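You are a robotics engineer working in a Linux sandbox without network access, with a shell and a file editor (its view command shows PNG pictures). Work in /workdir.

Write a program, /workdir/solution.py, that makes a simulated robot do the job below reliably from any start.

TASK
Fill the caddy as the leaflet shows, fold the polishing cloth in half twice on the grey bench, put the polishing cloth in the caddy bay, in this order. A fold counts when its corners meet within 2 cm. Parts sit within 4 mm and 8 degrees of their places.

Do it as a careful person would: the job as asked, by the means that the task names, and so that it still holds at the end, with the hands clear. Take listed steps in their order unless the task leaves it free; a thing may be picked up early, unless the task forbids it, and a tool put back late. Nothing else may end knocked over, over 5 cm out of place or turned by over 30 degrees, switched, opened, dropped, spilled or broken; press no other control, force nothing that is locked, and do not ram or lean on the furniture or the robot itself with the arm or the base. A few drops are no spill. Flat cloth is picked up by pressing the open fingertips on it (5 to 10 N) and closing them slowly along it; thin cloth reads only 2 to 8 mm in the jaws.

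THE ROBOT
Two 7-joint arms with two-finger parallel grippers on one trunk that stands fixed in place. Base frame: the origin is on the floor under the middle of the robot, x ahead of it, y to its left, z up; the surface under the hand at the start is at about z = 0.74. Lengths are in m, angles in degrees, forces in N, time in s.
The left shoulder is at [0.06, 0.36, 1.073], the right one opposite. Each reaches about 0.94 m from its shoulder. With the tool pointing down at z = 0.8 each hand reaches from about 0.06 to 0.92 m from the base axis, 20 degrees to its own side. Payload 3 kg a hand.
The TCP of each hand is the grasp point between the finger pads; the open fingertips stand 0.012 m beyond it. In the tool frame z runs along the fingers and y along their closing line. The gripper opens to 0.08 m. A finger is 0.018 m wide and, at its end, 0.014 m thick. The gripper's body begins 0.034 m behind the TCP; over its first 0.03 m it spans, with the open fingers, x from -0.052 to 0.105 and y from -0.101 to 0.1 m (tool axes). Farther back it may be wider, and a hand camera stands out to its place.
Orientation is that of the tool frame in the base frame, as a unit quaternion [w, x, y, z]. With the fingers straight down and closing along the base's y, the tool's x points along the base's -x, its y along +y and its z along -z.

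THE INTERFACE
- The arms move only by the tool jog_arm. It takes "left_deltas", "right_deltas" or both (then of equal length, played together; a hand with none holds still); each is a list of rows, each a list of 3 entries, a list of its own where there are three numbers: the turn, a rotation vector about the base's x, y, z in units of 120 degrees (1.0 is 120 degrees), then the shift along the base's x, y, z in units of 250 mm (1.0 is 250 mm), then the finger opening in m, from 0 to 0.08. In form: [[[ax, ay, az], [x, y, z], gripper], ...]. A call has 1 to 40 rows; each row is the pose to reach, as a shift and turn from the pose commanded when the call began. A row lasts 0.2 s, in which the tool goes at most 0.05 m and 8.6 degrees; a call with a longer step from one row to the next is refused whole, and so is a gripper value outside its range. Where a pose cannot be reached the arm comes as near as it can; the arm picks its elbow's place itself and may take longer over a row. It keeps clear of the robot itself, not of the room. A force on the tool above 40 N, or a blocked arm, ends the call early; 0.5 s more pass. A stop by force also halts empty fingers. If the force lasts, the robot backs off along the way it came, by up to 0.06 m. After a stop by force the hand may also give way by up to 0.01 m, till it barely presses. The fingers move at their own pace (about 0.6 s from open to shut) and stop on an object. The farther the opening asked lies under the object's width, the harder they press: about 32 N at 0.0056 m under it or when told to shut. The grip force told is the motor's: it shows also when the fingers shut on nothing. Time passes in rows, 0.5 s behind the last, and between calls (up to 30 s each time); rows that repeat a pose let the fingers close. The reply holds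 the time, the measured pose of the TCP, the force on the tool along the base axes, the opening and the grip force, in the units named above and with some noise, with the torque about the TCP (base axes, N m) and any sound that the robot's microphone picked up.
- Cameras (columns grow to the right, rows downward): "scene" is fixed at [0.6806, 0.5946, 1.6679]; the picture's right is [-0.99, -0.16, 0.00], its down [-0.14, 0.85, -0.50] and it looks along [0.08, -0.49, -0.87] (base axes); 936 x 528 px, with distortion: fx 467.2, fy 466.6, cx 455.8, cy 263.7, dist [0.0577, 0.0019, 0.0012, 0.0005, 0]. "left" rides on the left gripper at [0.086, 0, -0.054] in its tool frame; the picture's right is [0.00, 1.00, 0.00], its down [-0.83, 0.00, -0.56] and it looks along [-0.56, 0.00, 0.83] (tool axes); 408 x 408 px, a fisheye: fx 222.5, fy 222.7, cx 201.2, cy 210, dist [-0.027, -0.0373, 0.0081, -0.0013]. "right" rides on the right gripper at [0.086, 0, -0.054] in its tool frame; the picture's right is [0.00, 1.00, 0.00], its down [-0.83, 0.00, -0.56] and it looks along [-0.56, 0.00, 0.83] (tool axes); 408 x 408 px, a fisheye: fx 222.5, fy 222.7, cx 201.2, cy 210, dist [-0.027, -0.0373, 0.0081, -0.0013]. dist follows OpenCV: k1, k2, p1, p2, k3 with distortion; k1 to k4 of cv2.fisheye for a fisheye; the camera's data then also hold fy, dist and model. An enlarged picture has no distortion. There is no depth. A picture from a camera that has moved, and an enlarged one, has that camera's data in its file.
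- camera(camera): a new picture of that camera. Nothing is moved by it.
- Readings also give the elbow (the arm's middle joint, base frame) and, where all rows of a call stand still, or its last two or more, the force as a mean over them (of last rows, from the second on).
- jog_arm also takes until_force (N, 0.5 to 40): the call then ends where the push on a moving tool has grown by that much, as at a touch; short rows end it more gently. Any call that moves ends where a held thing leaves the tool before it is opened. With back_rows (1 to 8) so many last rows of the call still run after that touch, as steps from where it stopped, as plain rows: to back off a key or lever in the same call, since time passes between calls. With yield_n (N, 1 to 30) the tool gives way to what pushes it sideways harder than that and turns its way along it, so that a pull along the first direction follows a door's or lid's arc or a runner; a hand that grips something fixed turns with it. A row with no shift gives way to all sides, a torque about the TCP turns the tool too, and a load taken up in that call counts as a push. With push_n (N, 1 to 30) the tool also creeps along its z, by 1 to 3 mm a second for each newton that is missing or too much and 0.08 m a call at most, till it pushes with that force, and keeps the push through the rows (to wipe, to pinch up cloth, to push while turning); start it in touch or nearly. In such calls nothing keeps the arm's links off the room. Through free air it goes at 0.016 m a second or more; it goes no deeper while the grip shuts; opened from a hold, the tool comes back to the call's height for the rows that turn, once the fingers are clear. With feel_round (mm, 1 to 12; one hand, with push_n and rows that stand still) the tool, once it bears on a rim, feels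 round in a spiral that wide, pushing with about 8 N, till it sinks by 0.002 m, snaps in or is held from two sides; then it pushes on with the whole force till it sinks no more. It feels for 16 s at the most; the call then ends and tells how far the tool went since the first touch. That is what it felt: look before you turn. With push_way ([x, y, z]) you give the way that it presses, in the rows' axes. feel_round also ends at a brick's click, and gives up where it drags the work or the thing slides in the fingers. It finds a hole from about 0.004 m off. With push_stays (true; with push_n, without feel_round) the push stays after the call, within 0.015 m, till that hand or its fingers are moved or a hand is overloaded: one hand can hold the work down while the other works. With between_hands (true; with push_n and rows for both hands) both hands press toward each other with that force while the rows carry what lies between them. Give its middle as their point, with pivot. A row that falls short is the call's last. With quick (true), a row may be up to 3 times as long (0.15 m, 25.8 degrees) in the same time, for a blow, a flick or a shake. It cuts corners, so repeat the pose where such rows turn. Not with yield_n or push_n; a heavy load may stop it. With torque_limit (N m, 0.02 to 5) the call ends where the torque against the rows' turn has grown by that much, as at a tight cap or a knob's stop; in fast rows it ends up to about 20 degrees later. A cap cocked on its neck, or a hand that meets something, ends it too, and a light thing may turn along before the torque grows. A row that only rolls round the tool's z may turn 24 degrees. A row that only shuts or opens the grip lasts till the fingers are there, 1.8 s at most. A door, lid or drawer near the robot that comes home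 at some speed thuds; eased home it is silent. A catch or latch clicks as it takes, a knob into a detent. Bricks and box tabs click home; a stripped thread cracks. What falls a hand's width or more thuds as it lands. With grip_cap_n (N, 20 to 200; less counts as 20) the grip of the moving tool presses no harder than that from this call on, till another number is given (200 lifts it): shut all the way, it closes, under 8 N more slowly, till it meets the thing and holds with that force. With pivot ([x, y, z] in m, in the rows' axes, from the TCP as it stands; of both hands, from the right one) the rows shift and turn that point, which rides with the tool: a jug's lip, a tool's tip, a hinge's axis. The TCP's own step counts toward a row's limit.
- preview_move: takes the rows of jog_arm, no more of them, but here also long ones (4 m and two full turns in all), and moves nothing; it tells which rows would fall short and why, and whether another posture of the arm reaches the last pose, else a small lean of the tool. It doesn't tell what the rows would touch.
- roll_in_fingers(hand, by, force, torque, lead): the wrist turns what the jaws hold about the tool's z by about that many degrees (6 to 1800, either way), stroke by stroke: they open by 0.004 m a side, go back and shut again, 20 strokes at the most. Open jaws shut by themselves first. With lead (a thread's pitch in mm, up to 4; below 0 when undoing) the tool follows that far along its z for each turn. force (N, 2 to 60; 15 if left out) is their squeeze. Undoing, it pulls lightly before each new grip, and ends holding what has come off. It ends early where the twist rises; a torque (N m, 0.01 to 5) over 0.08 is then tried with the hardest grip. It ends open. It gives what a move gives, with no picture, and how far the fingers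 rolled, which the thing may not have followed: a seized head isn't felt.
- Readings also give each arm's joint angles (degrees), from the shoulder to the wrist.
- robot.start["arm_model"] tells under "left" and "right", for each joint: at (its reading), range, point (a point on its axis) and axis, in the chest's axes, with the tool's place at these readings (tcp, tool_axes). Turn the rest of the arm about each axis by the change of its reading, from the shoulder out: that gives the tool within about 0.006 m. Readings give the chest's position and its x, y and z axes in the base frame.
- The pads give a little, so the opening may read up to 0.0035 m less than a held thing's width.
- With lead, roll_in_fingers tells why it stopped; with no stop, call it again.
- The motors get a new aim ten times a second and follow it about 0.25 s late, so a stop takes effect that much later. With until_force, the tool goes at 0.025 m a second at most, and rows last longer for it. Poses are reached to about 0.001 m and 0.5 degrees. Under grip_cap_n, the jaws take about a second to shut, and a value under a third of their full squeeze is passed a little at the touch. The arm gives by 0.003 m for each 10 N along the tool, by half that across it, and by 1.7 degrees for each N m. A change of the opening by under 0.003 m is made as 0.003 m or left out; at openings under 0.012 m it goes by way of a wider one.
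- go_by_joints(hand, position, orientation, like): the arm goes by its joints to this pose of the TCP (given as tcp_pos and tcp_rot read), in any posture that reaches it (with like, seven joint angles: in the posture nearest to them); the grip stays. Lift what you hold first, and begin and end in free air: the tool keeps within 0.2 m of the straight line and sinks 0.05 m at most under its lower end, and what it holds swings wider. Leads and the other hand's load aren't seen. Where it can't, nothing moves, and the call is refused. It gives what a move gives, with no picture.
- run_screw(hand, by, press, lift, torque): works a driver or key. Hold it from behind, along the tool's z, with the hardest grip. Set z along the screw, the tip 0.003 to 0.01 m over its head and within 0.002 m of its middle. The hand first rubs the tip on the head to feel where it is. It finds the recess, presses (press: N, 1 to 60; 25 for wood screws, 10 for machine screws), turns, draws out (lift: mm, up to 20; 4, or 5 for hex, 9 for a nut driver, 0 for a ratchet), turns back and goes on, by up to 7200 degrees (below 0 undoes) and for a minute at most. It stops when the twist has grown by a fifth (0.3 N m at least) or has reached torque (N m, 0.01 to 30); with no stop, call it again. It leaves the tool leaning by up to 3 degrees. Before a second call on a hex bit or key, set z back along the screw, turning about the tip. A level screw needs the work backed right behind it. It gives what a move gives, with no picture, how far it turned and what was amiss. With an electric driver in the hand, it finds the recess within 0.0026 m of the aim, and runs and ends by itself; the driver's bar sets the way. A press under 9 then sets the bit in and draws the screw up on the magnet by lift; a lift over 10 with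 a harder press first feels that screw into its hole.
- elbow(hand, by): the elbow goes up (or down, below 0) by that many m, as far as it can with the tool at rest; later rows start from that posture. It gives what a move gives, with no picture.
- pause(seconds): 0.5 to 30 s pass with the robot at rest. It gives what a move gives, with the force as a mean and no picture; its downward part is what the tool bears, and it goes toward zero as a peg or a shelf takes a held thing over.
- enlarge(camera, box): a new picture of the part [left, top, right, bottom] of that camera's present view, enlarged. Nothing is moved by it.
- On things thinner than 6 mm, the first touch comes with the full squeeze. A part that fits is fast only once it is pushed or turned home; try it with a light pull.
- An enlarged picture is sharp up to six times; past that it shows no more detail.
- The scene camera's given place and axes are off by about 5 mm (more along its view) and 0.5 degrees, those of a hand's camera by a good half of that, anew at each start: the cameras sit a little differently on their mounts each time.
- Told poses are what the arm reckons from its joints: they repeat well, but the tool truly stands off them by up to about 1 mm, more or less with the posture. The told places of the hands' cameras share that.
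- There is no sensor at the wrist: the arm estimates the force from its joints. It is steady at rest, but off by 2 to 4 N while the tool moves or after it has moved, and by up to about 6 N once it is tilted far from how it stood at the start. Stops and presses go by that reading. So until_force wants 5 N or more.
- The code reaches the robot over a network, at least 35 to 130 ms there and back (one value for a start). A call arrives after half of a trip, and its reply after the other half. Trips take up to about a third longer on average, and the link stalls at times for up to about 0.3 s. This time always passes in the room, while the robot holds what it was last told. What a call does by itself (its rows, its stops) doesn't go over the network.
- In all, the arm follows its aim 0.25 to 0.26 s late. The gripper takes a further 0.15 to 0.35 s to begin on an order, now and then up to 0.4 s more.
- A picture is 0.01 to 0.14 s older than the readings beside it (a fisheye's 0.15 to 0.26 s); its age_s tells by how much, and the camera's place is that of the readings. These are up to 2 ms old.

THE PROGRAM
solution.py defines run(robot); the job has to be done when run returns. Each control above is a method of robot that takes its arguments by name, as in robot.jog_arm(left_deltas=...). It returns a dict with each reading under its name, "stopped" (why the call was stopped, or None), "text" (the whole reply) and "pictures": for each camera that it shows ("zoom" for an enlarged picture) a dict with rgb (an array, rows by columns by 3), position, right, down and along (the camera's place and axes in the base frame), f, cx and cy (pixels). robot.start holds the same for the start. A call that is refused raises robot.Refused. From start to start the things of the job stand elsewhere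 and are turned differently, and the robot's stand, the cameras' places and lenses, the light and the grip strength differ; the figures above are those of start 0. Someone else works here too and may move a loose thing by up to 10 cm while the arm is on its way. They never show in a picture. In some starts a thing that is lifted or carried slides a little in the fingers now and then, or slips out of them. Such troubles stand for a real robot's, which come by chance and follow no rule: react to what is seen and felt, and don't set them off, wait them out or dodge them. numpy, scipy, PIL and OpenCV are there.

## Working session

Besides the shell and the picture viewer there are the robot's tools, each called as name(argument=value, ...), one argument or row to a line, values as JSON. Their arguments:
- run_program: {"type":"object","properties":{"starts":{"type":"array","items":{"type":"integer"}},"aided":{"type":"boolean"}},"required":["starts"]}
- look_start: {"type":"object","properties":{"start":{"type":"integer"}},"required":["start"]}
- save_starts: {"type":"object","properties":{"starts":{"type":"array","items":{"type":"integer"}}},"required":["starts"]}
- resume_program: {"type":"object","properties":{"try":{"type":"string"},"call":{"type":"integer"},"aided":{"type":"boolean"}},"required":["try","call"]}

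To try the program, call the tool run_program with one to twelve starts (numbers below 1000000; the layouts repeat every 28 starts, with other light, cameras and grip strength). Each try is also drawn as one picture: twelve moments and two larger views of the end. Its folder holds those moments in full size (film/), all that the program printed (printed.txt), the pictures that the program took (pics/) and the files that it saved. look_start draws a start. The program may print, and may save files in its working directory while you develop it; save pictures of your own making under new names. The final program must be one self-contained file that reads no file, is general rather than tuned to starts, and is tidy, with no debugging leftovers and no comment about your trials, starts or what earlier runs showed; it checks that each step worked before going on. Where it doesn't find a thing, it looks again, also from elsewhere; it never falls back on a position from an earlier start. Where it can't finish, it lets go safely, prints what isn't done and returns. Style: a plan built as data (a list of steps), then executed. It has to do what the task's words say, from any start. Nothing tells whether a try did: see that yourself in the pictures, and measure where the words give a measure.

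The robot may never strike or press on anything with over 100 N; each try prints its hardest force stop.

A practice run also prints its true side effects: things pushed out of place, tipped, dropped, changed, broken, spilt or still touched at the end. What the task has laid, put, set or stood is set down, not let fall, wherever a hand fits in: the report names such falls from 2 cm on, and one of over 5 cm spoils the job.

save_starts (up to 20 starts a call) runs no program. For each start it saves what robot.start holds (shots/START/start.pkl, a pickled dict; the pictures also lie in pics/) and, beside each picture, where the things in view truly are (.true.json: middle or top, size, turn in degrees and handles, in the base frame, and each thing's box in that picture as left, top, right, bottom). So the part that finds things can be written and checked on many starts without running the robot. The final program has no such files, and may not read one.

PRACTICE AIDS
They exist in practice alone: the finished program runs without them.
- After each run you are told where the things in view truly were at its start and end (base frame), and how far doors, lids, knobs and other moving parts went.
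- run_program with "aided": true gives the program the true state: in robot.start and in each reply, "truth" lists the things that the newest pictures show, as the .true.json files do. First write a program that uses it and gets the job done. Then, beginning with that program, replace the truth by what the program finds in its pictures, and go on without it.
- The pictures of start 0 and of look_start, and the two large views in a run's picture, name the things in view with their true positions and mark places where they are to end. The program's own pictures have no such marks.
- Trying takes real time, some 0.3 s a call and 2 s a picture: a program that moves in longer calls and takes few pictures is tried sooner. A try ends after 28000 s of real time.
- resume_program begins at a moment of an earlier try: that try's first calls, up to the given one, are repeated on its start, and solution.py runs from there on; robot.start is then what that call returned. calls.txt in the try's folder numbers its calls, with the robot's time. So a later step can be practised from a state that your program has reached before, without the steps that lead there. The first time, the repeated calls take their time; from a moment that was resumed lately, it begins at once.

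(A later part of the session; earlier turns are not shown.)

```bash
cd /workdir; cat src/f_fold.py
```

```text
# ---------------------------------------------------------------- handling the cloth

# Every pinch leaves a kink in the cloth, so spreading it is given up after this many rounds in all.
SPREADING_ROUNDS = 32
# How far the once folded strip's end, and the twice folded packet's corner, hang over the front edge to be taken.
STRIP_OVERHANG = 0.021
CORNER_OVERHANG = 0.032
# On the strip's end each hand stands this far from the middle and leans away from the other by this angle.
HALF_SPAN = 0.052
SPLAY = 10
# The stations of a hand: place along its way, height and perhaps lean.
LAY_AWAY = ((0.02, 0.32), (0.17, 0.13), (0.285, 0.04), (0.32, 0.018))
LAY_TOWARD = ((0.36, 0.32), (0.2, 0.13), (0.07, 0.04), (0.03, 0.018))
FOLD_ARC = ((-0.238, 0.06, 35), (-0.178, 0.115, 15), (-0.128, 0.135, -5), (-0.078, 0.11, -25), (-0.028, 0.06, -35),
            (-0.001, 0.028, -25))
BAY_ARC = ((-0.085, 0.25, 0), (-0.092, 0.205, 0), (-0.058, 0.15, 15), (0.02, 0.075, 20), (0.075, 0.03, 20))


class Handler:
    """The single moves with the cloth: looking, pinching, shoving, scooping and putting down."""

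    def __init__(self, rig, bench):
        self.rig, self.bench = rig, bench
        self.last_seen = None
        self.doubted = None    # the cloth's middle when it last seemed to have moved

    @property
    def lane(self):
        """The y at which the cloth is worked on, with room for the left hand beside the caddy."""
        caddy = self.bench.caddy
        return min(-0.04, caddy.border()[:, 1].min() - 0.195, min(caddy.socket(part)[1] for part in PARTS) - 0.29)

    def look(self):
        """The whole cloth from above: where it was last, or wherever else it turns up."""
        bench = self.bench
        spots = [bench.point(depth, y)[:2] for y in (0, -0.22, 0.25) for depth in (0.2, 0.03)]
        for spot in ([] if self.last_seen is None else [self.last_seen]) + spots:
            for distance in (0.38, 0.4, 0.44):
                picture = bench.look_at("left" if spot[1] > 0.1 else "right", at(spot, BENCH), distance, 0, -10, 0.22)
                cloth = find_cloth(picture, spot, bench.front)
                if cloth is None:
                    break
                spot = self.last_seen = cloth.centre
                if cloth.whole and spot[0] < bench.front - 0.04:
                    raise Unfinished("the cloth has fallen off the bench")
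                if cloth.whole:
                    return cloth
        raise Setback("the cloth is not in sight")

    def workable(self, poses):
        """Whether the hands can work on the bench in these poses, clear of the caddy and its parts."""
        caddy = self.bench.caddy
        return all(reaches(hand, pose) and 0.02 < pose.p[0] - self.bench.front < 0.38 and pose.p[1] > -0.36
                   and caddy.outside(pose.p[:2]) > 0.04
                   and min(length(caddy.socket(part) - pose.p[:2]) for part in PARTS) > 0.15
                   for hand, pose in poses.items())

    @staticmethod
    def middle_line(cloth):
        """The poses that pinch up the flat cloth at the middle of its left and its right side."""
        tips = cloth.tips()
        ends = {"left": tips[[0, 3]].mean(0), "right": tips[[1, 2]].mean(0)}
        inward = {hand: unit(ends[other_hand(hand)] - ends[hand]) for hand in HANDS}
        return {hand: Pose(at(ends[hand] + 0.02 * inward[hand], TOUCH), angle_of(inward[hand]), grip=0.044)
                for hand in HANDS}

    def hover(self, cloth, poses, span=0.09):
        """Brings the hands over their poses, and makes sure that the cloth is still there."""
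        self.rig.go({hand: pose.up(0.08) for hand, pose in poses.items()})
        self.check_place(cloth, poses, span)

    def check_place(self, cloth, poses, span):
        """A tall heap looks different from near by; one that a second look found unmoved passes."""
        if self.doubted is not None and length(cloth.centre - self.doubted) < 0.004:
            return
        hand, pose = next(iter(poses.items()))
        if not lies_as_before(self.rig.look(hand), cloth, pose.p, span, self.bench.front):
            self.doubted = cloth.centre
            raise Setback("the cloth is no longer where it was")

    def holds(self, hand):
        return self.rig.aim[hand].grip == 0 and self.rig.width(hand) > 0.0007

    def check_hold(self, *hands):
        if not all(map(self.holds, hands)):
            raise Undone("the cloth is not in the fingers")

    def pinch(self, cloth, poses, span=0.09):
        """Presses the open fingertips on the cloth, closes them along it and lifts it a little."""
        rig, empty = self.rig, poses
        self.hover(cloth, poses, span)
        for force in (7, 9, 10):
            descent = {hand: [rig.aim[hand].but(grip=pose.grip), pose.up(0.006)] for hand, pose in empty.items()}
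            rig.move(descent, step=0.03)
            rig.press(empty, force, 7)
            for _ in range(3):
                shut = {hand: rig.aim[hand].but(grip=0) for hand in empty}
                if not rig.travel(shut, rest=1, push_n=force, grip_cap_n=60):
                    break
            rig.travel({hand: pose.but(grip=0).up(0.025) for hand, pose in empty.items()}, step=0.01, rest=2)
            empty = {hand: pose for hand, pose in poses.items() if not self.holds(hand)}
            if not empty:
                return
        rig.move({hand: pose.but(grip=0).up(0.006) for hand, pose in poses.items()}, step=0.01)
        self.release(poses, 0.03)
        raise Setback("the fingers come up without the cloth")

    def shove(self, hand, cloth, path):
        """Presses the open fingers on the cloth at the first pose, and slides it with them through the others."""
        rig = self.rig
        self.hover(cloth, {hand: path[0]}, 0.09 if cloth.area > 0.035 else 0.03)
        rig.move({hand: path[0].up(0.006)}, step=0.02)
        rig.press([hand], 7, 7)
        rig.move({hand: [pose.level(rig.aim[hand].p[2]) for pose in path[1:]]}, step=0.02, turn=7, push_n=7)
        rig.move({hand: rig.aim[hand].up(0.06)}, rest=2)
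        self.last_seen = cloth.centre + path[-1].p[:2] - path[0].p[:2]

    def pat(self, hand, cloth, pose, force):
        """Presses the cloth flat under the fingertips."""
        rig = self.rig
        self.hover(cloth, {hand: pose})
        rig.move({hand: pose}, step=0.02)
        rig.press([hand], force, 6)
        rig.move({hand: rig.aim[hand].up(0.06)}, step=0.02, rest=2)

    @staticmethod
    def facing_away(hand, p, lean, splay=0):
        """The shut hand with its camera on the outer side, leaning along x and splayed from the other hand."""
        return Pose.pitched(p, -90 * SIDE[hand], splay, 0).tipped((lean, 0))

    def scoop(self, cloth, places, splay=0):
        """Takes what hangs over the front edge by its two faces; places gives each hand's y."""
        rig, bench = self.rig, self.bench
        lean = np.interp(bench.front, [0.28, 0.33], [29, 35])
        poses = {hand: self.facing_away(hand, bench.point(-0.001, y, 0.007), lean, splay) for hand, y in places.items()}

        def stage(behind, opening, back=0.0):
            return {hand: pose.shifted(-behind * pose.axes[:, 2] - [back, 0, 0]).but(grip=opening)
                    for hand, pose in poses.items()}

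        start = stage(0.004, 0.056, 0.012)
        apart = {hand: pose.shifted([0.02, 0.07 * SIDE[hand], 0.13]) for hand, pose in start.items()}
        rig.go({hand: pose.shifted([0.05, 0, 0.02]).but(lean=(0, 0)) for hand, pose in apart.items()})
        for hand, pose in apart.items():
            rig.swing(hand, pose, flipped=True)
        rig.move({hand: pose.up(0.08) for hand, pose in start.items()}, rest=2)
        self.check_place(cloth, start, 0.09)
        rig.move(start, step=0.03)
        for behind, opening in ((0.004, 0.056), (0.004, 0.03), (0.012, 0.024)):
            rig.move(stage(behind, opening))
        rig.move(stage(0.012, 0), grip_cap_n=40)
        if not all(map(self.holds, places)):
            rig.move({hand: [rig.aim[hand].but(grip=0.056), stage(0.004, 0.056, 0.03)[hand]] for hand in places})
            rig.move({hand: [pose.up(0.03), pose.up(0.08)] for hand, pose in stage(0.02, 0.056, 0.03).items()})
            raise Setback("the fingers missed what hangs over the edge")

    def between(self, depth, height, span, lean=0.0):
        """The poses in which the two hands hold the cloth square across the lane."""
        return {hand: over_bench(hand, Pose(self.bench.point(depth, self.lane + SIDE[hand] * span / 2, height),
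                                            -90 * SIDE[hand], (lean, 0), 0)) for hand in HANDS}

    def carry(self, span, stations, step):
        """Carries the cloth in both hands through the stations: depth, height and perhaps lean."""
        poses = [self.between(depth, height, span, *lean) for depth, height, *lean in stations]
        self.rig.move({hand: [pair[hand] for pair in poses] for hand in HANDS}, step=step)
        self.check_hold(*HANDS)

    def release(self, hands, play, away=(0, 0, 0.01)):
        """Opens the fingers that much wider than what they hold, draws them out of the cloth and lifts them."""
        rig = self.rig
        rig.travel({hand: rig.aim[hand].but(grip=min(rig.width(hand) + play, 0.08)) for hand in hands})
        free = {hand: rig.aim[hand].shifted(away) for hand in hands}
        rig.move({hand: [pose, pose.up(0.04)] for hand, pose in free.items()}, step=0.01)

    def put_down(self):
        """Lays whatever the hands still hold on the bench, and takes them away."""
        rig, bench = self.rig, self.bench
        holding = [hand for hand in HANDS if self.holds(hand)]
        for hand in HANDS:
            if hand not in holding:
                rig.travel({hand: rig.aim[hand].but(grip=0.04)})
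                if len(holding) == 1:
                    rig.park(hand)
        if len(holding) == 2:
            self.carry(length(rig.aim["left"].p - rig.aim["right"].p), [(0.08, 0.25), (0.25, 0.025)], 0.03)
        elif holding:
            hand = holding[0]
            path = [Pose(bench.point(0.17, self.lane - 0.02 + SIDE[hand] * y, height), -90 * SIDE[hand], grip=0)
                    for y, height in ((-0.14, 0.42), (0.14, 0.14), (0.16, 0.03))]
            rig.move({hand: [over_bench(hand, pose) for pose in (rig.aim[hand].level(BENCH + 0.42), *path)]}, step=0.03)
        if holding:
            self.release(holding, 0.04)
            self.last_seen = bench.point(0.17, self.lane)[:2]


@dataclass(frozen=True)
class Hold:
    """A way of taking the cloth by an edge: at one corner, or at both."""
    pinches: list
    inward: np.ndarray    # the way from that edge into the cloth
    cost: float


def edge_pinch(tip, along, inward):
    """The pose that pinches up an edge right by its corner, with the camera on the corner's side."""
    return Pose(at(tip + 0.02 * along + 0.014 * inward, TOUCH), angle_of(along), grip=0.04)


class Spreader:
    """Gets the cloth to lie flat and square in the lane, however it lies at first."""

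    def __init__(self, handler):
        self.handler, self.rig, self.bench = handler, handler.rig, handler.bench
        self.rounds = 0
        self.slides = 0         # since the cloth was last lifted
        self.relaid = 0         # how often it was laid out by a whole side since it was last lifted by one corner
        self.tried = []         # the corners by which it has been lifted
        self.free_side = 180    # the way from the side that hung free when it was last laid out

    def spread(self):
        """Looks at the cloth and betters its lie, until it is fit to be folded."""
        handler, squared = self.handler, 0
        while self.rounds < SPREADING_ROUNDS:
            cloth = handler.look()
            self.rounds += 1
            ready = (cloth.is_flat and max(corner.flaw for corner in cloth.quad()) < 1.55 + 0.1 * self.rounds
                     and abs(cloth.facing(0)) < 20 and handler.workable(handler.middle_line(cloth)))
            if self.bench.caddy.outside(cloth.centre) < 0.04:
                self.fetch(cloth)
            elif not ready:
                self.take_up(cloth)
            elif abs(cloth.skew) > 0.01 + 0.004 * squared:
                squared += 1
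                self.square_up(cloth)
            else:
                return
        raise Unfinished("the cloth does not come to lie flat")

    def fetch(self, cloth):
        """Lifts the cloth by its middle, off the caddy if it lies there, and lays it in the lane."""
        pose = Pose(at(cloth.heart, CADDY_FLOOR + 0.02), self.bench.caddy.yaw, grip=0.05)
        self.slides = 0
        self.handler.pinch(cloth, {"left": within_reach("left", pose)}, 0.02)
        self.handler.put_down()

    def holds(self, cloth):
        """The ways of taking the cloth: by a whole side as long as that helps, or else by a sharp outlying corner."""
        holds = []
        for start, end in cloth.free_sides() if self.relaid < (2 if cloth.is_heaped else 5) else []:
            along = unit(end.tip - start.tip)
            inward = turned(along, 90)
            pinches = [edge_pinch(start.tip, along, inward), edge_pinch(end.tip, -along, inward)]
            just_held = inward @ heading(self.free_side) < -0.7
            holds.append(Hold(pinches, inward, (start.flaw + end.flaw) / 4 + 2 * just_held))
        for corner in [] if holds else cloth.corners() or cloth.quad():
            cost = corner.flaw - 6 * length(corner.tip - cloth.centre) + sum(
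                length(corner.tip - spot) < 0.04 for spot in self.tried)
            holds += [Hold([edge_pinch(corner.tip, along, inward)], inward, cost - 0.1 * abs(along[1]))
                      for along, inward in permutations(corner.edges)]
        return holds

    def placements(self, cloth):
        """Turns and shifts for the cloth: none at all, and those that bring it to the near end of the lane."""
        front, options = self.bench.front, [(0, np.zeros(2))]
        for turn in range(-165, 181, 15) if self.slides < 3 else []:
            nearest = turned(cloth.outline - cloth.centre, turn)[:, 0].min()
            x = max(min(front + 0.19, 0.64), front + 0.03 - nearest)
            options.append((turn, np.array([x, self.handler.lane + 0.04 * cloth.is_heaped]) - cloth.centre))
        return options

    def assign(self, pinches):
        """The pinches by hand, each from its hand's own side; None if the hands cannot make them."""
        poses = {"left" if wrap(pose.yaw) < 0 else "right": pose.but(yaw=wrap(pose.yaw)) for pose in pinches}
        fit = all(abs(abs(pose.yaw) - 90) < 52 and self.handler.workable({hand: pose.up(rise)})
                  for hand, pose in poses.items() for rise in (0, 0.14))
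        return poses if fit else None

    def take_up(self, cloth):
        """Lays the cloth out anew by the best hold, or first slides it to where the hands can take that hold."""
        holds, options = self.holds(cloth), []
        sharp = np.array([corner.tip for corner in cloth.corners() if corner.flaw < 1.5]).reshape(-1, 2)
        for turn, shift in self.placements(cloth):
            def placed(xy):
                return cloth.centre + shift + turned(xy - cloth.centre, turn)

            effort = 0.2 * shift.any() + abs(turn) / 90
            too_far = any(not reaches("left", Pose(at(placed(tip), TOUCH), -90)) for tip in sharp if tip[1] > -0.1)
            for hold in holds:
                poses = self.assign([pose.but(p=at(placed(pose.p[:2]), TOUCH), yaw=pose.yaw + turn)
                                     for pose in hold.pinches])
                if poses:
                    options.append((hold.cost + effort + too_far * (len(poses) == 1), hold, poses, turn, shift))
        if not options:
            return self.fetch(cloth)
        _, hold, poses, turn, shift = min(options, key=lambda option: option[0])
        if shift.any():
            return self.slide(cloth, turn, shift)
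        self.slides, self.relaid = 0, (self.relaid + 1) * (len(poses) == 2)
        if len(poses) == 2:
            self.handler.pinch(cloth, poses, 0.04)
        elif not self.peel(cloth, *poses.popitem()):
            return self.handler.put_down()
        self.lay_out(away=hold.inward[0] < 0)

    def slide(self, cloth, turn, shift):
        """Shoves the cloth that far; it is turned only once it is near."""
        turn = turn * (length(shift) < 0.1)
        lead = unit(shift) * 0.35 * ((cloth.outline - cloth.centre) @ unit(shift)).max()
        start = cloth.heart if turn else cloth.centre + lead
        end = cloth.centre + shift + turned(start - cloth.centre, turn)
        hand = "left" if start[1] > 0 else "right"
        if turn:
            yaw = azimuth(hand, start) - 45 * SIDE[hand] - turn / 2
            path = [within_reach(hand, Pose(at(xy, TOUCH), yaw + by))
                    for xy, by in ((start, 0), (end + [0.03, 0], turn), (end, turn))]
        else:
            yaw = azimuth(hand, start) + (angle_of(shift) - azimuth(hand, start) + 90) % 180 - 90
            pitch = least_pitch(hand, [at(start, TOUCH), at(end, TOUCH)], yaw) or 0
            path = [Pose.pitched(at(xy, TOUCH), yaw, pitch) for xy in (start, end)]
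        self.slides, self.free_side = self.slides + 1, self.free_side + turn
        self.handler.shove(hand, cloth, path)

    def peel(self, cloth, hand, pose):
        """Lifts one corner until the next one comes free, and takes that too; false if none does."""
        handler = self.handler
        self.tried.append(pose.p[:2])
        handler.pinch(cloth, {hand: pose}, 0.03)
        for way, pull, height in ((0, 0.055, 0.14), (0, 0.085, 0.16), (-50, 0.14, 0.14), (50, 0.14, 0.14)):
            held = pose.but(p=at(pose.p[:2] + pull * heading(SIDE[hand] * (90 + way)), BENCH + height), grip=0)
            held.p[0] = np.clip(held.p[0], self.bench.front + 0.08, self.bench.front + 0.33)
            self.rig.move({hand: within_reach(hand, held)}, step=0.025)
            handler.check_hold(hand)
            if self.take_next_corner(other_hand(hand), held.p):
                return True
        return False

    def take_next_corner(self, hand, held):
        """Looks for a corner at the end of an edge that runs to the held one, and pinches it."""
        handler, bench = self.handler, self.bench
        target = at(held[:2] + [-0.02, 0.22 * SIDE[hand]], BENCH)
        self.rig.go({hand: viewpoint(hand, target + [0, 0.03 * SIDE[hand], 0], 0.28, 0, 0)})
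        cloth = find_cloth(self.rig.look(hand, ring(target, 0.15)), target, bench.front)
        for corner in cloth.corners() if cloth else []:
            leads = corner.chords @ unit(held[:2] - corner.tip)
            index = np.argmax(leads)
            pose = edge_pinch(corner.tip, corner.edges[index], corner.edges[1 - index])
            if (corner.flaw < 2.2 and 0.21 < length(held - at(corner.tip, BENCH)) < 0.3 and leads[index] > 0.78
                    and SIDE[hand] * (pose.p - held)[1] > 0.15 and handler.workable({hand: pose})):
                handler.pinch(cloth, {hand: pose}, 0.025)
                return True
        return False

    def lay_out(self, away):
        """Lifts the cloth by two corners, draws the edge between them straight and trails the cloth on to the bench."""
        handler, rig = self.handler, self.rig
        depth = np.mean([rig.aim[hand].p[0] for hand in HANDS]) - self.bench.front
        handler.carry(0.22, [(depth, 0.2), (0.1, 0.33)], 0.025)
        rig.travel(handler.between(0.1, 0.33, 0.256), step=0.003, until_force=5)
        handler.carry(length(rig.aim["left"].p - rig.aim["right"].p) - 0.003, LAY_AWAY if away else LAY_TOWARD, 0.03)
        handler.release(HANDS, 0.034)
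        handler.last_seen = self.bench.point(0.19, handler.lane)[:2]
        self.free_side = 0 if away else 180

    def square_up(self, cloth):
        """Strokes the two blunt corners of the skewed cloth apart."""
        rig = self.rig
        tips = cloth.tips()[[3, 1] if cloth.skew > 0 else [0, 2]]
        ways = {hand: SIDE[hand] * unit(tips[0] - tips[1]) for hand in HANDS}
        poses = {hand: over_bench(hand, Pose(at(tip - 0.06 * ways[hand], TOUCH + 0.004), -45 * SIDE[hand], grip=0.002))
                 for hand, tip in zip(HANDS, tips)}
        self.handler.hover(cloth, poses)
        rig.move(poses, step=0.03)
        rig.press(HANDS, 5, 5)
        stroke = 0.002 + 0.38 * abs(cloth.skew)
        rig.move({hand: rig.aim[hand].shifted(at(stroke * ways[hand], 0)) for hand in HANDS}, step=0.005, push_n=5)
        rig.move({hand: rig.aim[hand].up(0.06) for hand in HANDS}, rest=2)


class Folder:
    """Folds the flat cloth in half twice and lays it in the bay."""

    def __init__(self, handler):
        self.handler, self.rig, self.bench = handler, handler.rig, handler.bench
        self.way = 0.0                        # the heading of the side that is to be taken next
        self.size = np.full(2, CLOTH_SIDE)    # along that heading and across it

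    def look_at_fold(self):
        """The folded cloth, which must still have its size."""
        cloth = self.handler.look()
        self.way = cloth.facing(self.way)
        hangs = cloth.outline[:, 0].min() < self.bench.front
        if abs(cloth.sides(self.way) - self.size[[1, 0, 1, 0]]).max() > (0.03 if hangs else 0.016):
            raise Undone("the folded cloth's corners do not meet")
        return cloth

    def note_fold(self, way, size):
        """Checks that the new fold gave the cloth this size, and notes the size as it is seen."""
        self.way, self.size = way, np.array(size) + 0.005
        self.size = self.look_at_fold().sides(self.way).reshape(2, 2).mean(0)[::-1]

    def fold_once(self):
        """Lifts the cloth by its middle line and draws it back on to the bench over the front edge."""
        handler = self.handler
        cloth = handler.look()
        poses = handler.middle_line(cloth)
        if not cloth.is_flat or not handler.workable(poses):
            raise Undone("the cloth does not lie flat within reach")
        handler.pinch(cloth, poses)
        span = length(poses["left"].p - poses["right"].p)
        end = next((depth for depth in np.arange(0.197, 0.155, -0.01)
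                    if all(pose.lean[0] < -20 for pose in handler.between(depth, 0.032, span, -25).values())), 0.157)
        handler.carry(span, [(cloth.centre[0] - self.bench.front, 0.16), (-0.023, 0.16), (-0.023, 0.045)], 0.03)
        handler.carry(span, [(0.007, 0.03), (0.077, 0.025), (end - 0.03, 0.025), (end, 0.032, -25)], 0.02)
        handler.release(HANDS, 0.01, (0.025, 0, 0.008))
        handler.last_seen = self.bench.point(end - 0.065, handler.lane)[:2]
        self.note_fold(270, (CLOTH_SIDE, CLOTH_SIDE / 2))

    def hang_over(self, by_corner, y):
        """Turns and slides the cloth till the side to be taken, or its left corner, hangs over the front edge.

        Gives the cloth as it then lies, and the middle of the opposite side or the opposite corner.
        """
        slant, overhang, yaw = (45, CORNER_OVERHANG, 180) if by_corner else (0, STRIP_OVERHANG, 90)
        extent = length(self.size) if by_corner else self.size[0]
        for _ in range(5):
            cloth = self.look_at_fold()
            tips = cloth.tips(self.way)
            back = tips[1] if by_corner else tips[:2].mean(0)
            turn, hangs = 180 - slant - self.way, extent - (back[0] - self.bench.front)
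            if abs(turn) < 3 and abs(hangs - overhang) < 0.005 and abs(back[1] - y) < 0.03:
                return cloth, back
            end = Pose(at(self.bench.point(extent / 2 - overhang, y), TOUCH), yaw)
            start = Pose(at(back + heading(self.way + slant) * extent / 2, TOUCH), yaw - turn)
            turned = [end.shifted([0.05, 0, 0])] if abs(turn) > 20 else []
            self.handler.shove("right", cloth, [start, *turned, end])
            self.way = 180.0 - slant
        raise Setback("the cloth does not come to hang over the edge")

    def fold_again(self):
        """Takes one end of the strip in both hands and lays it on the other."""
        handler, rig, bench = self.handler, self.rig, self.bench
        cloth, far = self.hang_over(False, min(0, handler.lane + 0.07))
        margin = self.size[0] - (far[0] - bench.front)
        y = far[1] + np.tan(np.radians(self.way)) * (bench.front - far[0])
        handler.scoop(cloth, {hand: y + SIDE[hand] * HALF_SPAN for hand in HANDS}, SPLAY)

        def arc(hand, end):
            side = SIDE[hand] * (HALF_SPAN + 0.002)
            return [handler.facing_away(hand, at(end + [x, side], BENCH + height), lean, SPLAY)
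                    for x, height, lean in FOLD_ARC]

        def in_reach(end):
            return all(reaches(hand, pose) for hand in HANDS for pose in arc(hand, end))

        drag = next((shift for shift in np.arange(0, 0.1, 0.01) if in_reach(far - [shift + 0.015, 0])), 0.1)
        far = far - [drag, 0]
        rising = {hand: [rig.aim[hand].shifted([-drag, 0, 0.005]), *arc(hand, far - [margin, 0])[:3]] for hand in HANDS}
        rig.move(rising, step=0.02, rest=2)
        handler.check_hold(*HANDS)
        corners = {hand: self.far_corner(hand, far + [0, SIDE[hand] * self.size[1] / 2]) for hand in HANDS}
        far = np.mean(list(corners.values()), 0)
        ends = {hand: far + [0.7 * (corner - far)[0] - margin, 0] for hand, corner in corners.items()}
        sinking = {hand: [within_reach(hand, pose) for pose in arc(hand, ends[hand])[3:]] for hand in HANDS}
        rig.move(sinking, step=0.018)
        handler.check_hold(*HANDS)
        handler.release(HANDS, 0.014, (0.015, 0, 0.02))
        handler.last_seen = far - [0.07, 0]
        self.note_fold(0, (CLOTH_SIDE / 2, CLOTH_SIDE / 2))

    def far_corner(self, hand, guess):
        """The corner of the strip's far end on this hand's side, seen while the hands hold up the other end."""
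        strip = find_cloth(self.rig.look(hand, ring(at(guess, BENCH), 0.07)), guess, self.bench.front)
        tip = strip.corner(np.argmax(strip.outline @ heading(45 * SIDE[hand]))).tip if strip else None
        if tip is None or length(tip - guess) > 0.035:
            raise Undone("the strip's far end is not where it should be")
        return tip

    def crease(self):
        """Presses the second fold flat, so that it does not spring open."""
        cloth = self.look_at_fold()
        spine = cloth.tips(self.way)[:2].mean(0) + 0.012 * heading(self.way)
        self.handler.pat("right", cloth, Pose(at(spine, TOUCH + 0.006), self.way), 10)

    @staticmethod
    def way_into(caddy):
        """The poses that trail the hanging packet along a diagonal of the bay, away from the sockets."""
        options = []
        for way in caddy.yaw - np.array([45, 135]):
            trail, yaw = heading(way), wrist_yaw("left", caddy.bay, way + 90)
            path = [Pose(at(caddy.bay + trail * along, BENCH + height), yaw, -trail * lean, 0)
                    for along, height, lean in BAY_ARC]
            leaning = [within_reach("left", pose) for pose in path]
            if all(reaches("left", pose) for pose in leaning):
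                options.append((leaning[-1].turn_to(path[-1]) + abs(yaw + 60) / 100, leaning))
        if not options:
            raise Unfinished("the bay is out of reach")
        return min(options, key=lambda option: option[0])[1]

    def stow(self):
        """Takes the packet by the corner in which all the cloth's corners lie, and lays it in the bay."""
        handler, rig, bench = self.handler, self.rig, self.bench
        cloth, back = self.hang_over(True, min(-0.02, handler.lane + 0.05))
        y = back[1] + np.tan(np.radians(self.way) + np.arctan2(*self.size[::-1])) * (bench.front - back[0])
        bench.find_caddy()
        handler.scoop(cloth, {"left": y})
        rig.move({"left": [handler.facing_away("left", bench.point(depth, y, height), lean)
                           for depth, height, lean in ((0.02, 0.1, 25), (0.09, 0.21, 0), (0.09, 0.33, 0))]}, step=0.025)
        for _ in range(3):
            path = self.way_into(bench.caddy)
            rig.move({"left": within_reach("left", path[0].level(BENCH + 0.33))}, step=0.025, turn=6, rest=4)
            caddy = find_caddy(rig.look("left"), bench.front, bench.caddy)
            if caddy and length(caddy.border() - bench.caddy.border()).max() < 0.01:
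                break
            bench.find_caddy()
        rig.move({"left": path}, step=0.018)
        handler.check_hold("left")
        handler.release(["left"], 0.016, at(0.01 * heading(path[-1].yaw - 90), 0.025))
        handler.last_seen, self.way = bench.caddy.bay, path[-1].yaw + 45

    def settle(self):
        """Makes sure that the packet lies within the bay's walls, and slides it there if it does not."""
        for _ in range(3):
            caddy = self.bench.find_caddy()
            cloth = self.look_at_fold()
            if caddy.outside(cloth.centre) > 0:
                raise Undone("the cloth is not in the caddy")
            if caddy.outside_bay(cloth.outline).max() < 0.004:
                return
            yaw = wrist_yaw("left", caddy.bay, caddy.yaw + 90)
            path = [Pose(at(xy, TOUCH + 0.006), turn, grip=0.06)
                    for xy, turn in ((cloth.centre, cloth.facing(yaw)), (caddy.bay, yaw))]
            self.handler.shove("left", cloth, [within_reach("left", pose) for pose in path])
        raise Setback("the cloth does not come to lie within the bay")

    def smooth(self):
        """Presses the corner flat by which the packet was carried."""
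        cloth = self.look_at_fold()
        outward = self.way - 135
        spot = cloth.tips(self.way)[1] - 0.026 * heading(outward)
        pose = Pose(at(spot, TOUCH + 0.012), wrist_yaw("left", spot, outward + 90), grip=0.002)
        self.handler.pat("left", cloth, within_reach("left", pose), 7)
        self.settle()
```

```bash
cd /workdir; cat src/a_base.py; cat src/c_cloth.py
```

```text
"""Fill the care caddy, fold the polishing cloth in half twice and lay it in the caddy's bay.

The job is a list of steps (make_plan), each of which looks, acts and checks its result; execute works through it.
Lengths are in metres and angles in degrees, in the robot's base frame.
"""
from collections import Counter
from contextlib import suppress
from dataclasses import dataclass, replace
from functools import partial
from itertools import permutations, product
from typing import Callable

import cv2
import numpy as np
from scipy import ndimage
from scipy.optimize import least_squares
from scipy.spatial.transform import Rotation

UP = np.array([0.0, 0.0, 1.0])

# The robot.
HANDS = ("left", "right")
SIDE = {"left": 1, "right": -1}
SHOULDER = {hand: np.array([0.06, 0.36 * SIDE[hand], 1.073]) for hand in HANDS}
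FULL_STRETCH = 0.70    # from the shoulder to the wrist
FINGERS_DOWN = np.diag([-1.0, 1.0, -1.0])

# The hand in the tool frame: its camera, points on the underside of its body, and points on the end of a finger.
CAMERA_IN_TOOL = np.array([0.086, 0.0, -0.054])
CAMERA_AXES = np.array([[0, 1, 0], [-0.827, 0, -0.562], [-0.562, 0, 0.827]])
HAND_BODY = np.array([[x, y, -0.034] for x in (-0.03, 0, 0.03) for y in np.linspace(-0.1, 0.1, 11)]
                     + [[x, y, -0.034] for x in (-0.052, 0.065, 0.085, 0.105) for y in (-0.022, 0, 0.022)])
FINGER_END = np.array([[x, y, 0.012] for x in np.linspace(-0.009, 0.009, 4) for y in np.linspace(0, 0.014, 4)])

# Heights: the bench's top, the TCP with the fingertips on flat cloth, and the TCP above all things on the bench.
BENCH = 0.74
TOUCH = BENCH + 0.014
CLEAR_HEIGHT = BENCH + 0.135

# The things. The row of sockets and the bay lie on either side of the caddy's middle.
CADDY_TOP = BENCH + 0.024
CADDY_FLOOR = BENCH + 0.004
CADDY_SIZE = np.array([0.2, 0.256])
SOCKET_ROW = 0.098
BAY_OFFSET = -0.028
BAY_SIDE = 0.192
CLOTH_SIDE = 0.29
CLOTH_HUE = (23, 14)


@dataclass(frozen=True)
class Part:
    """A round part and the socket that the leaflet shows it in."""
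    name: str
    hue: tuple            # middle and half width of its colour
    bands: tuple          # from the foot up: top height, radius, whether it has that colour
    grip_height: float
    socket: float         # place along the row of sockets
    socket_radius: float

    @property
    def radius(self):
        return self.bands[0][1]

    @property
    def height(self):
        return self.bands[-1][0]

    @property
    def colour_middle(self):
        tops, _, coloured = np.transpose(self.bands)
        spans = np.diff(tops, prepend=0)
        return np.average(tops - spans / 2, weights=spans * coloured)


SPRAY = Part("pocket spray", hue=(208, 22), grip_height=0.066, socket=-0.0655, socket_radius=0.017,
             bands=((0.027, 0.016, True), (0.061, 0.016, False), (0.068, 0.016, True), (0.073, 0.012, True),
                    (0.085, 0.0095, False), (0.098, 0.0065, False)))
SWABS = Part("swab tube", hue=(130, 30), grip_height=0.05, socket=0.0045, socket_radius=0.0115,
             bands=((0.026, 0.0105, False), (0.072, 0.0105, True)))
BRUSH = Part("dusting brush", hue=(358, 11), grip_height=0.054, socket=0.0685, socket_radius=0.0135,
             bands=((0.047, 0.012, True), (0.062, 0.0115, False), (0.083, 0.013, False)))
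PARTS = (SPRAY, SWABS, BRUSH)    # in the leaflet's order


class Setback(Exception):
    """An attempt went wrong; the step looks again and has another go."""


class Undone(Setback):
    """The cloth is not as the step needs it or should have left it, and has to be spread out again."""


class Unfinished(Exception):
    """A step cannot be completed."""


# ---------------------------------------------------------------- geometry

def length(v):
    return np.linalg.norm(v, axis=-1)


def unit(v):
    return np.asarray(v, float) / max(length(v), 1e-9)


def heading(angle):
    return np.stack([np.cos(np.radians(angle)), np.sin(np.radians(angle))], -1)


def angle_of(v):
    return np.degrees(np.arctan2(v[1], v[0]))


def turned(xy, angle):
    return xy @ heading([angle, angle + 90])


def wrap(angle):
    return (angle + 180) % 360 - 180


def at(xy, z):
    """The point, or the points, on the level z."""
    xy = np.asarray(xy, float)[..., :2]
    return np.concatenate([xy, np.full(xy.shape[:-1] + (1,), float(z))], -1)


def ring(centre, radius):
    return centre + radius * at(heading(np.arange(0, 360, 45)), 0)


def cast(eye, points, z):
    """Where the lines of sight from eye through the points meet the level z."""
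    rays = points - eye
    return (eye + rays * (z - eye[2]) / rays[..., 2:])[..., :2]


def lean_matrix(lean):
    return Rotation.from_rotvec([lean[1], -lean[0], 0], degrees=True).as_matrix()


class Pose:
    """A hand: TCP, yaw (0: camera toward the robot), lean (the way the fingers point) and opening."""

    def __init__(self, p, yaw=0.0, lean=(0, 0), grip=0.08):
        self.p, self.yaw, self.lean, self.grip = np.array(p, float), float(yaw), np.array(lean, float), float(grip)

    @classmethod
    def from_axes(cls, p, axes, near_yaw, grip):
        lean = unit(axes[:2, 2]) * np.degrees(np.arccos(np.clip(-axes[2, 2], -1, 1)))
        yaw = angle_of((lean_matrix(lean).T @ axes @ FINGERS_DOWN)[:, 0])
        return cls(p, near_yaw + wrap(yaw - near_yaw), lean, grip)

    @classmethod
    def pitched(cls, p, yaw, pitch, grip=0.08):
        """Leaning about the closing line; a positive pitch points the fingers away from the camera's side."""
        return cls(p, yaw, heading(yaw) * pitch, grip)

    @property
    def axes(self):
        return lean_matrix(self.lean) @ Rotation.from_euler("z", self.yaw, degrees=True).as_matrix() @ FINGERS_DOWN

    @property
    def underside(self):
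        """The points of the hand that are the first to meet what lies under it."""
        finger = FINGER_END + [0, self.grip / 2, 0]
        return self.p + np.vstack([HAND_BODY, finger, finger * [1, -1, 1]]) @ self.axes.T

    def but(self, **changes):
        return Pose(**{**vars(self), **changes})

    def tipped(self, lean):
        return Pose.from_axes(self.p, lean_matrix(lean) @ self.axes, self.yaw, self.grip)

    def shifted(self, shift):
        return self.but(p=self.p + shift)

    def up(self, rise):
        return self.shifted([0, 0, rise])

    def level(self, z):
        return self.but(p=at(self.p, z))

    def turn_to(self, other):
        return abs(other.yaw - self.yaw) + length(other.lean - self.lean)

    def toward(self, goal, share):
        return Pose(self.p + (goal.p - self.p) * share, self.yaw + (goal.yaw - self.yaw) * share,
                    self.lean + (goal.lean - self.lean) * share, goal.grip)


def other_hand(hand):
    return HANDS[hand == "left"]


def azimuth(hand, xy):
    """The heading from the hand's shoulder to the point."""
    return angle_of(np.asarray(xy)[:2] - SHOULDER[hand][:2])


def reaches(hand, pose):
    """Whether the arm is long enough for the pose, and its wrist turns that far."""
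    along = pose.axes[:, 2]
    span = SHOULDER[hand] - (pose.p - 0.207 * along)
    stretch = length(span - 0.088 * unit(span - along * (span @ along)))
    twist = SIDE[hand] * (pose.yaw - azimuth(hand, pose.p))
    return stretch <= FULL_STRETCH and -200 <= twist <= 110


def wrist_yaw(hand, xy, yaw):
    """The same yaw, give or take full turns, as near to the middle of the wrist's range as it can be."""
    middle = azimuth(hand, xy) - 45 * SIDE[hand]
    return middle + wrap(yaw - middle)


def least_pitch(hand, points, yaw):
    """The smallest pitch with which the hand reaches all points, or None."""
    for pitch in sorted(range(-20, 36), key=abs):
        if all(reaches(hand, Pose.pitched(p, yaw, pitch)) for p in points):
            return pitch
    return None


def within_reach(hand, pose):
    """The pose, leaning outward as far as the arm needs."""
    outward = heading(azimuth(hand, pose.p))
    leaning = [pose.but(lean=pose.lean + outward * extra) for extra in range(0, 61, 2)]
    return next((option for option in leaning if reaches(hand, option)), pose)


def over_bench(hand, pose):
    """The pose within reach, raised so far that the leaning hand's body clears the bench."""
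    pose = within_reach(hand, pose)
    body = np.array([[x, y, -0.034] for x in (-0.052, 0.105) for y in (-0.101, 0.101)])
    return pose.up(max(0, BENCH + 0.006 - (pose.p + body @ pose.axes.T)[:, 2].min()))


def viewpoint(hand, target, distance, yaw=0.0, pitch=0.0, grip=0.08):
    """A pose whose camera has the target a little above the middle of its picture, clear of the fingers."""
    for extra in range(0, 41, 4):
        pose = Pose.pitched([0, 0, 0], yaw, pitch + extra, grip)
        sight = pose.axes @ unit([-0.36, 0, 0.93])
        pose = pose.but(p=np.asarray(target) - sight * distance - pose.axes @ CAMERA_IN_TOOL)
        if reaches(hand, pose):
            break
    return pose


# ---------------------------------------------------------------- the cloth

@dataclass(frozen=True)
class Corner:
    """A bend of the cloth's outline."""
    index: int            # along the outline
    tip: np.ndarray
    edges: np.ndarray     # the ways along the outline from the tip: counter-clockwise, then clockwise
    chords: np.ndarray    # how far the outline gets in these ways within 0.13 m, as a share of that
    flaw: float           # about 1 or less for a square, sharp and smooth corner


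class Cloth:
    """The cloth as one picture shows it: its outline, counter-clockwise and a millimetre a step."""

    def __init__(self, view, mask):
        self.view, self.mask = view, mask
        self.whole = view.seen[ndimage.binary_dilation(mask, iterations=3)].all() and not (
            mask[[0, -1]].any() or mask[:, [0, -1]].any())
        self.area = mask.sum() * view.cell ** 2
        self.centre = view.xy[mask].mean(0)
        border = max(cv2.findContours(mask.astype(np.uint8), cv2.RETR_EXTERNAL, cv2.CHAIN_APPROX_NONE)[0], key=len)
        border = ndimage.gaussian_filter1d(view.low + view.cell * border[:, 0, ::-1], 1.5, axis=0, mode="wrap")
        run = np.r_[0, np.cumsum(length(np.diff(border, axis=0)))]
        self.outline = np.stack([np.interp(np.arange(0, run[-1], 0.001), run, values) for values in border.T], -1)
        self.yaw = cv2.minAreaRect((1000 * self.outline).astype(np.float32))[2]
        smooth = ndimage.gaussian_filter(view.light, 1.5)
        self.relief = np.hypot(*np.gradient(smooth)) * ndimage.binary_erosion(mask, iterations=6)

    def corner(self, index):
        """The corner that the straight runs on both sides of this point of the outline make."""
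        runs = [self.outline.take(index + sign * np.arange(6, 32), 0, mode="wrap") for sign in (1, -1)]
        edges = np.array([unit(np.polyfit(np.arange(len(run)), run, 1)[0]) for run in runs])
        middles = [run.mean(0) for run in runs]
        along = np.linalg.lstsq((edges * [[1], [-1]]).T, middles[1] - middles[0], rcond=None)[0]
        tip = middles[0] + along[0] * edges[0]
        angle = (angle_of(edges[1]) - angle_of(edges[0])) % 360
        crooked = max(np.std(run @ [-edge[1], edge[0]]) for run, edge in zip(runs, edges))
        blunt = length(self.outline - tip).min()
        relief = self.relief[length(self.view.xy - tip) < 0.04]
        flaw = length([(angle - 90) / 20, crooked / 0.001, blunt / 0.005, relief.max(initial=0) / 0.05])
        chords = (self.outline.take([index + 130, index - 130], 0, mode="wrap") - self.outline[index]) / 0.13
        return Corner(index, tip if blunt < 0.008 else self.outline[index], edges, chords, flaw)

    def corners(self):
        """All sharp outward bends of the outline, those most like a true corner first."""
        ahead, behind = (np.roll(self.outline, shift, 0) - self.outline for shift in (-16, 16))
        bend = 180 - (angle_of(behind.T) - angle_of(ahead.T)) % 360
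        tops = np.flatnonzero((bend > 45) & (bend == ndimage.maximum_filter1d(bend, 25, mode="wrap")))
        in_sight = self.view.sample(self.view.seen * 1.0, self.outline[tops]) > 0.5
        return sorted(map(self.corner, tops[in_sight]), key=lambda corner: corner.flaw)

    def facing(self, way):
        """The heading of the side of the cloth's box that is nearest to this one."""
        return way + (self.yaw - way + 45) % 90 - 45

    def quad(self, way=0.0):
        """The four outermost corners, seen along the way: near left, near right, far right, far left."""
        return [self.corner(np.argmax(self.outline @ heading(self.facing(way) + turn))) for turn in (135, 225, 315, 45)]

    def free_sides(self):
        """The pairs of corners, in counter-clockwise order, between which the outline is one whole side."""
        corners = [corner for corner in self.quad() + self.corners() if corner.flaw < 2.4]
        return [(start, end) for start, end in permutations(corners, 2)
                if 0.255 < length(end.tip - start.tip) < 0.315 and (end.index - start.index) % len(self.outline) < 330]

    def tips(self, way=0.0):
        return np.array([corner.tip for corner in self.quad(way)])

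    def sides(self, way=0.0):
        """The lengths of the near, right, far and left side."""
        tips = self.tips(way)
        return length(tips - np.roll(tips, -1, 0))

    @property
    def heart(self):
        """The spot that lies deepest within the outline."""
        return self.view.xy.reshape(-1, 2)[np.argmax(ndimage.distance_transform_edt(self.mask))]

    @property
    def is_heaped(self):
        return self.area < 0.6 * CLOTH_SIDE ** 2

    @property
    def is_flat(self):
        excess = self.sides() - CLOTH_SIDE
        return (self.area > 0.95 * CLOTH_SIDE ** 2 and -0.014 < excess.min() and excess.max() < 0.022
                and max(corner.flaw for corner in self.quad()) < 2.5)

    @property
    def skew(self):
        """By how much the diagonal from the near left corner is the longer one."""
        tips = self.tips()
        return length(tips[0] - tips[2]) - length(tips[1] - tips[3])


def cloth_mask(view, front):
    """Where the cloth shows; its pale sheen counts too, except by the wooden rim."""
    mask = view.cloth | view.coloured(*CLOTH_HUE, 0.26) & (view.xy[..., 0] > front + 0.006)
    return ndimage.binary_closing(ndimage.binary_opening(mask & view.seen), iterations=2)


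def find_cloth(picture, middle, front):
    view = Map(picture, middle, 0.32, BENCH + 0.002, 0.001)
    found = blobs(ndimage.binary_fill_holes(cloth_mask(view, front)))
    return Cloth(view, found[0]) if found and found[0].sum() > 2000 else None


def lies_as_before(picture, cloth, spot, span, front):
    """Whether the picture shows the cloth around this spot where it was seen earlier."""
    view = Map(picture, spot, span, cloth.view.z, 0.001)
    changed = cloth_mask(view, front) != (cloth.view.sample(cloth.mask * 1.0, view.xy) > 0.5)
    return ndimage.binary_erosion(changed & view.seen & (view.xy[..., 0] > front), iterations=6).sum() < 60
```

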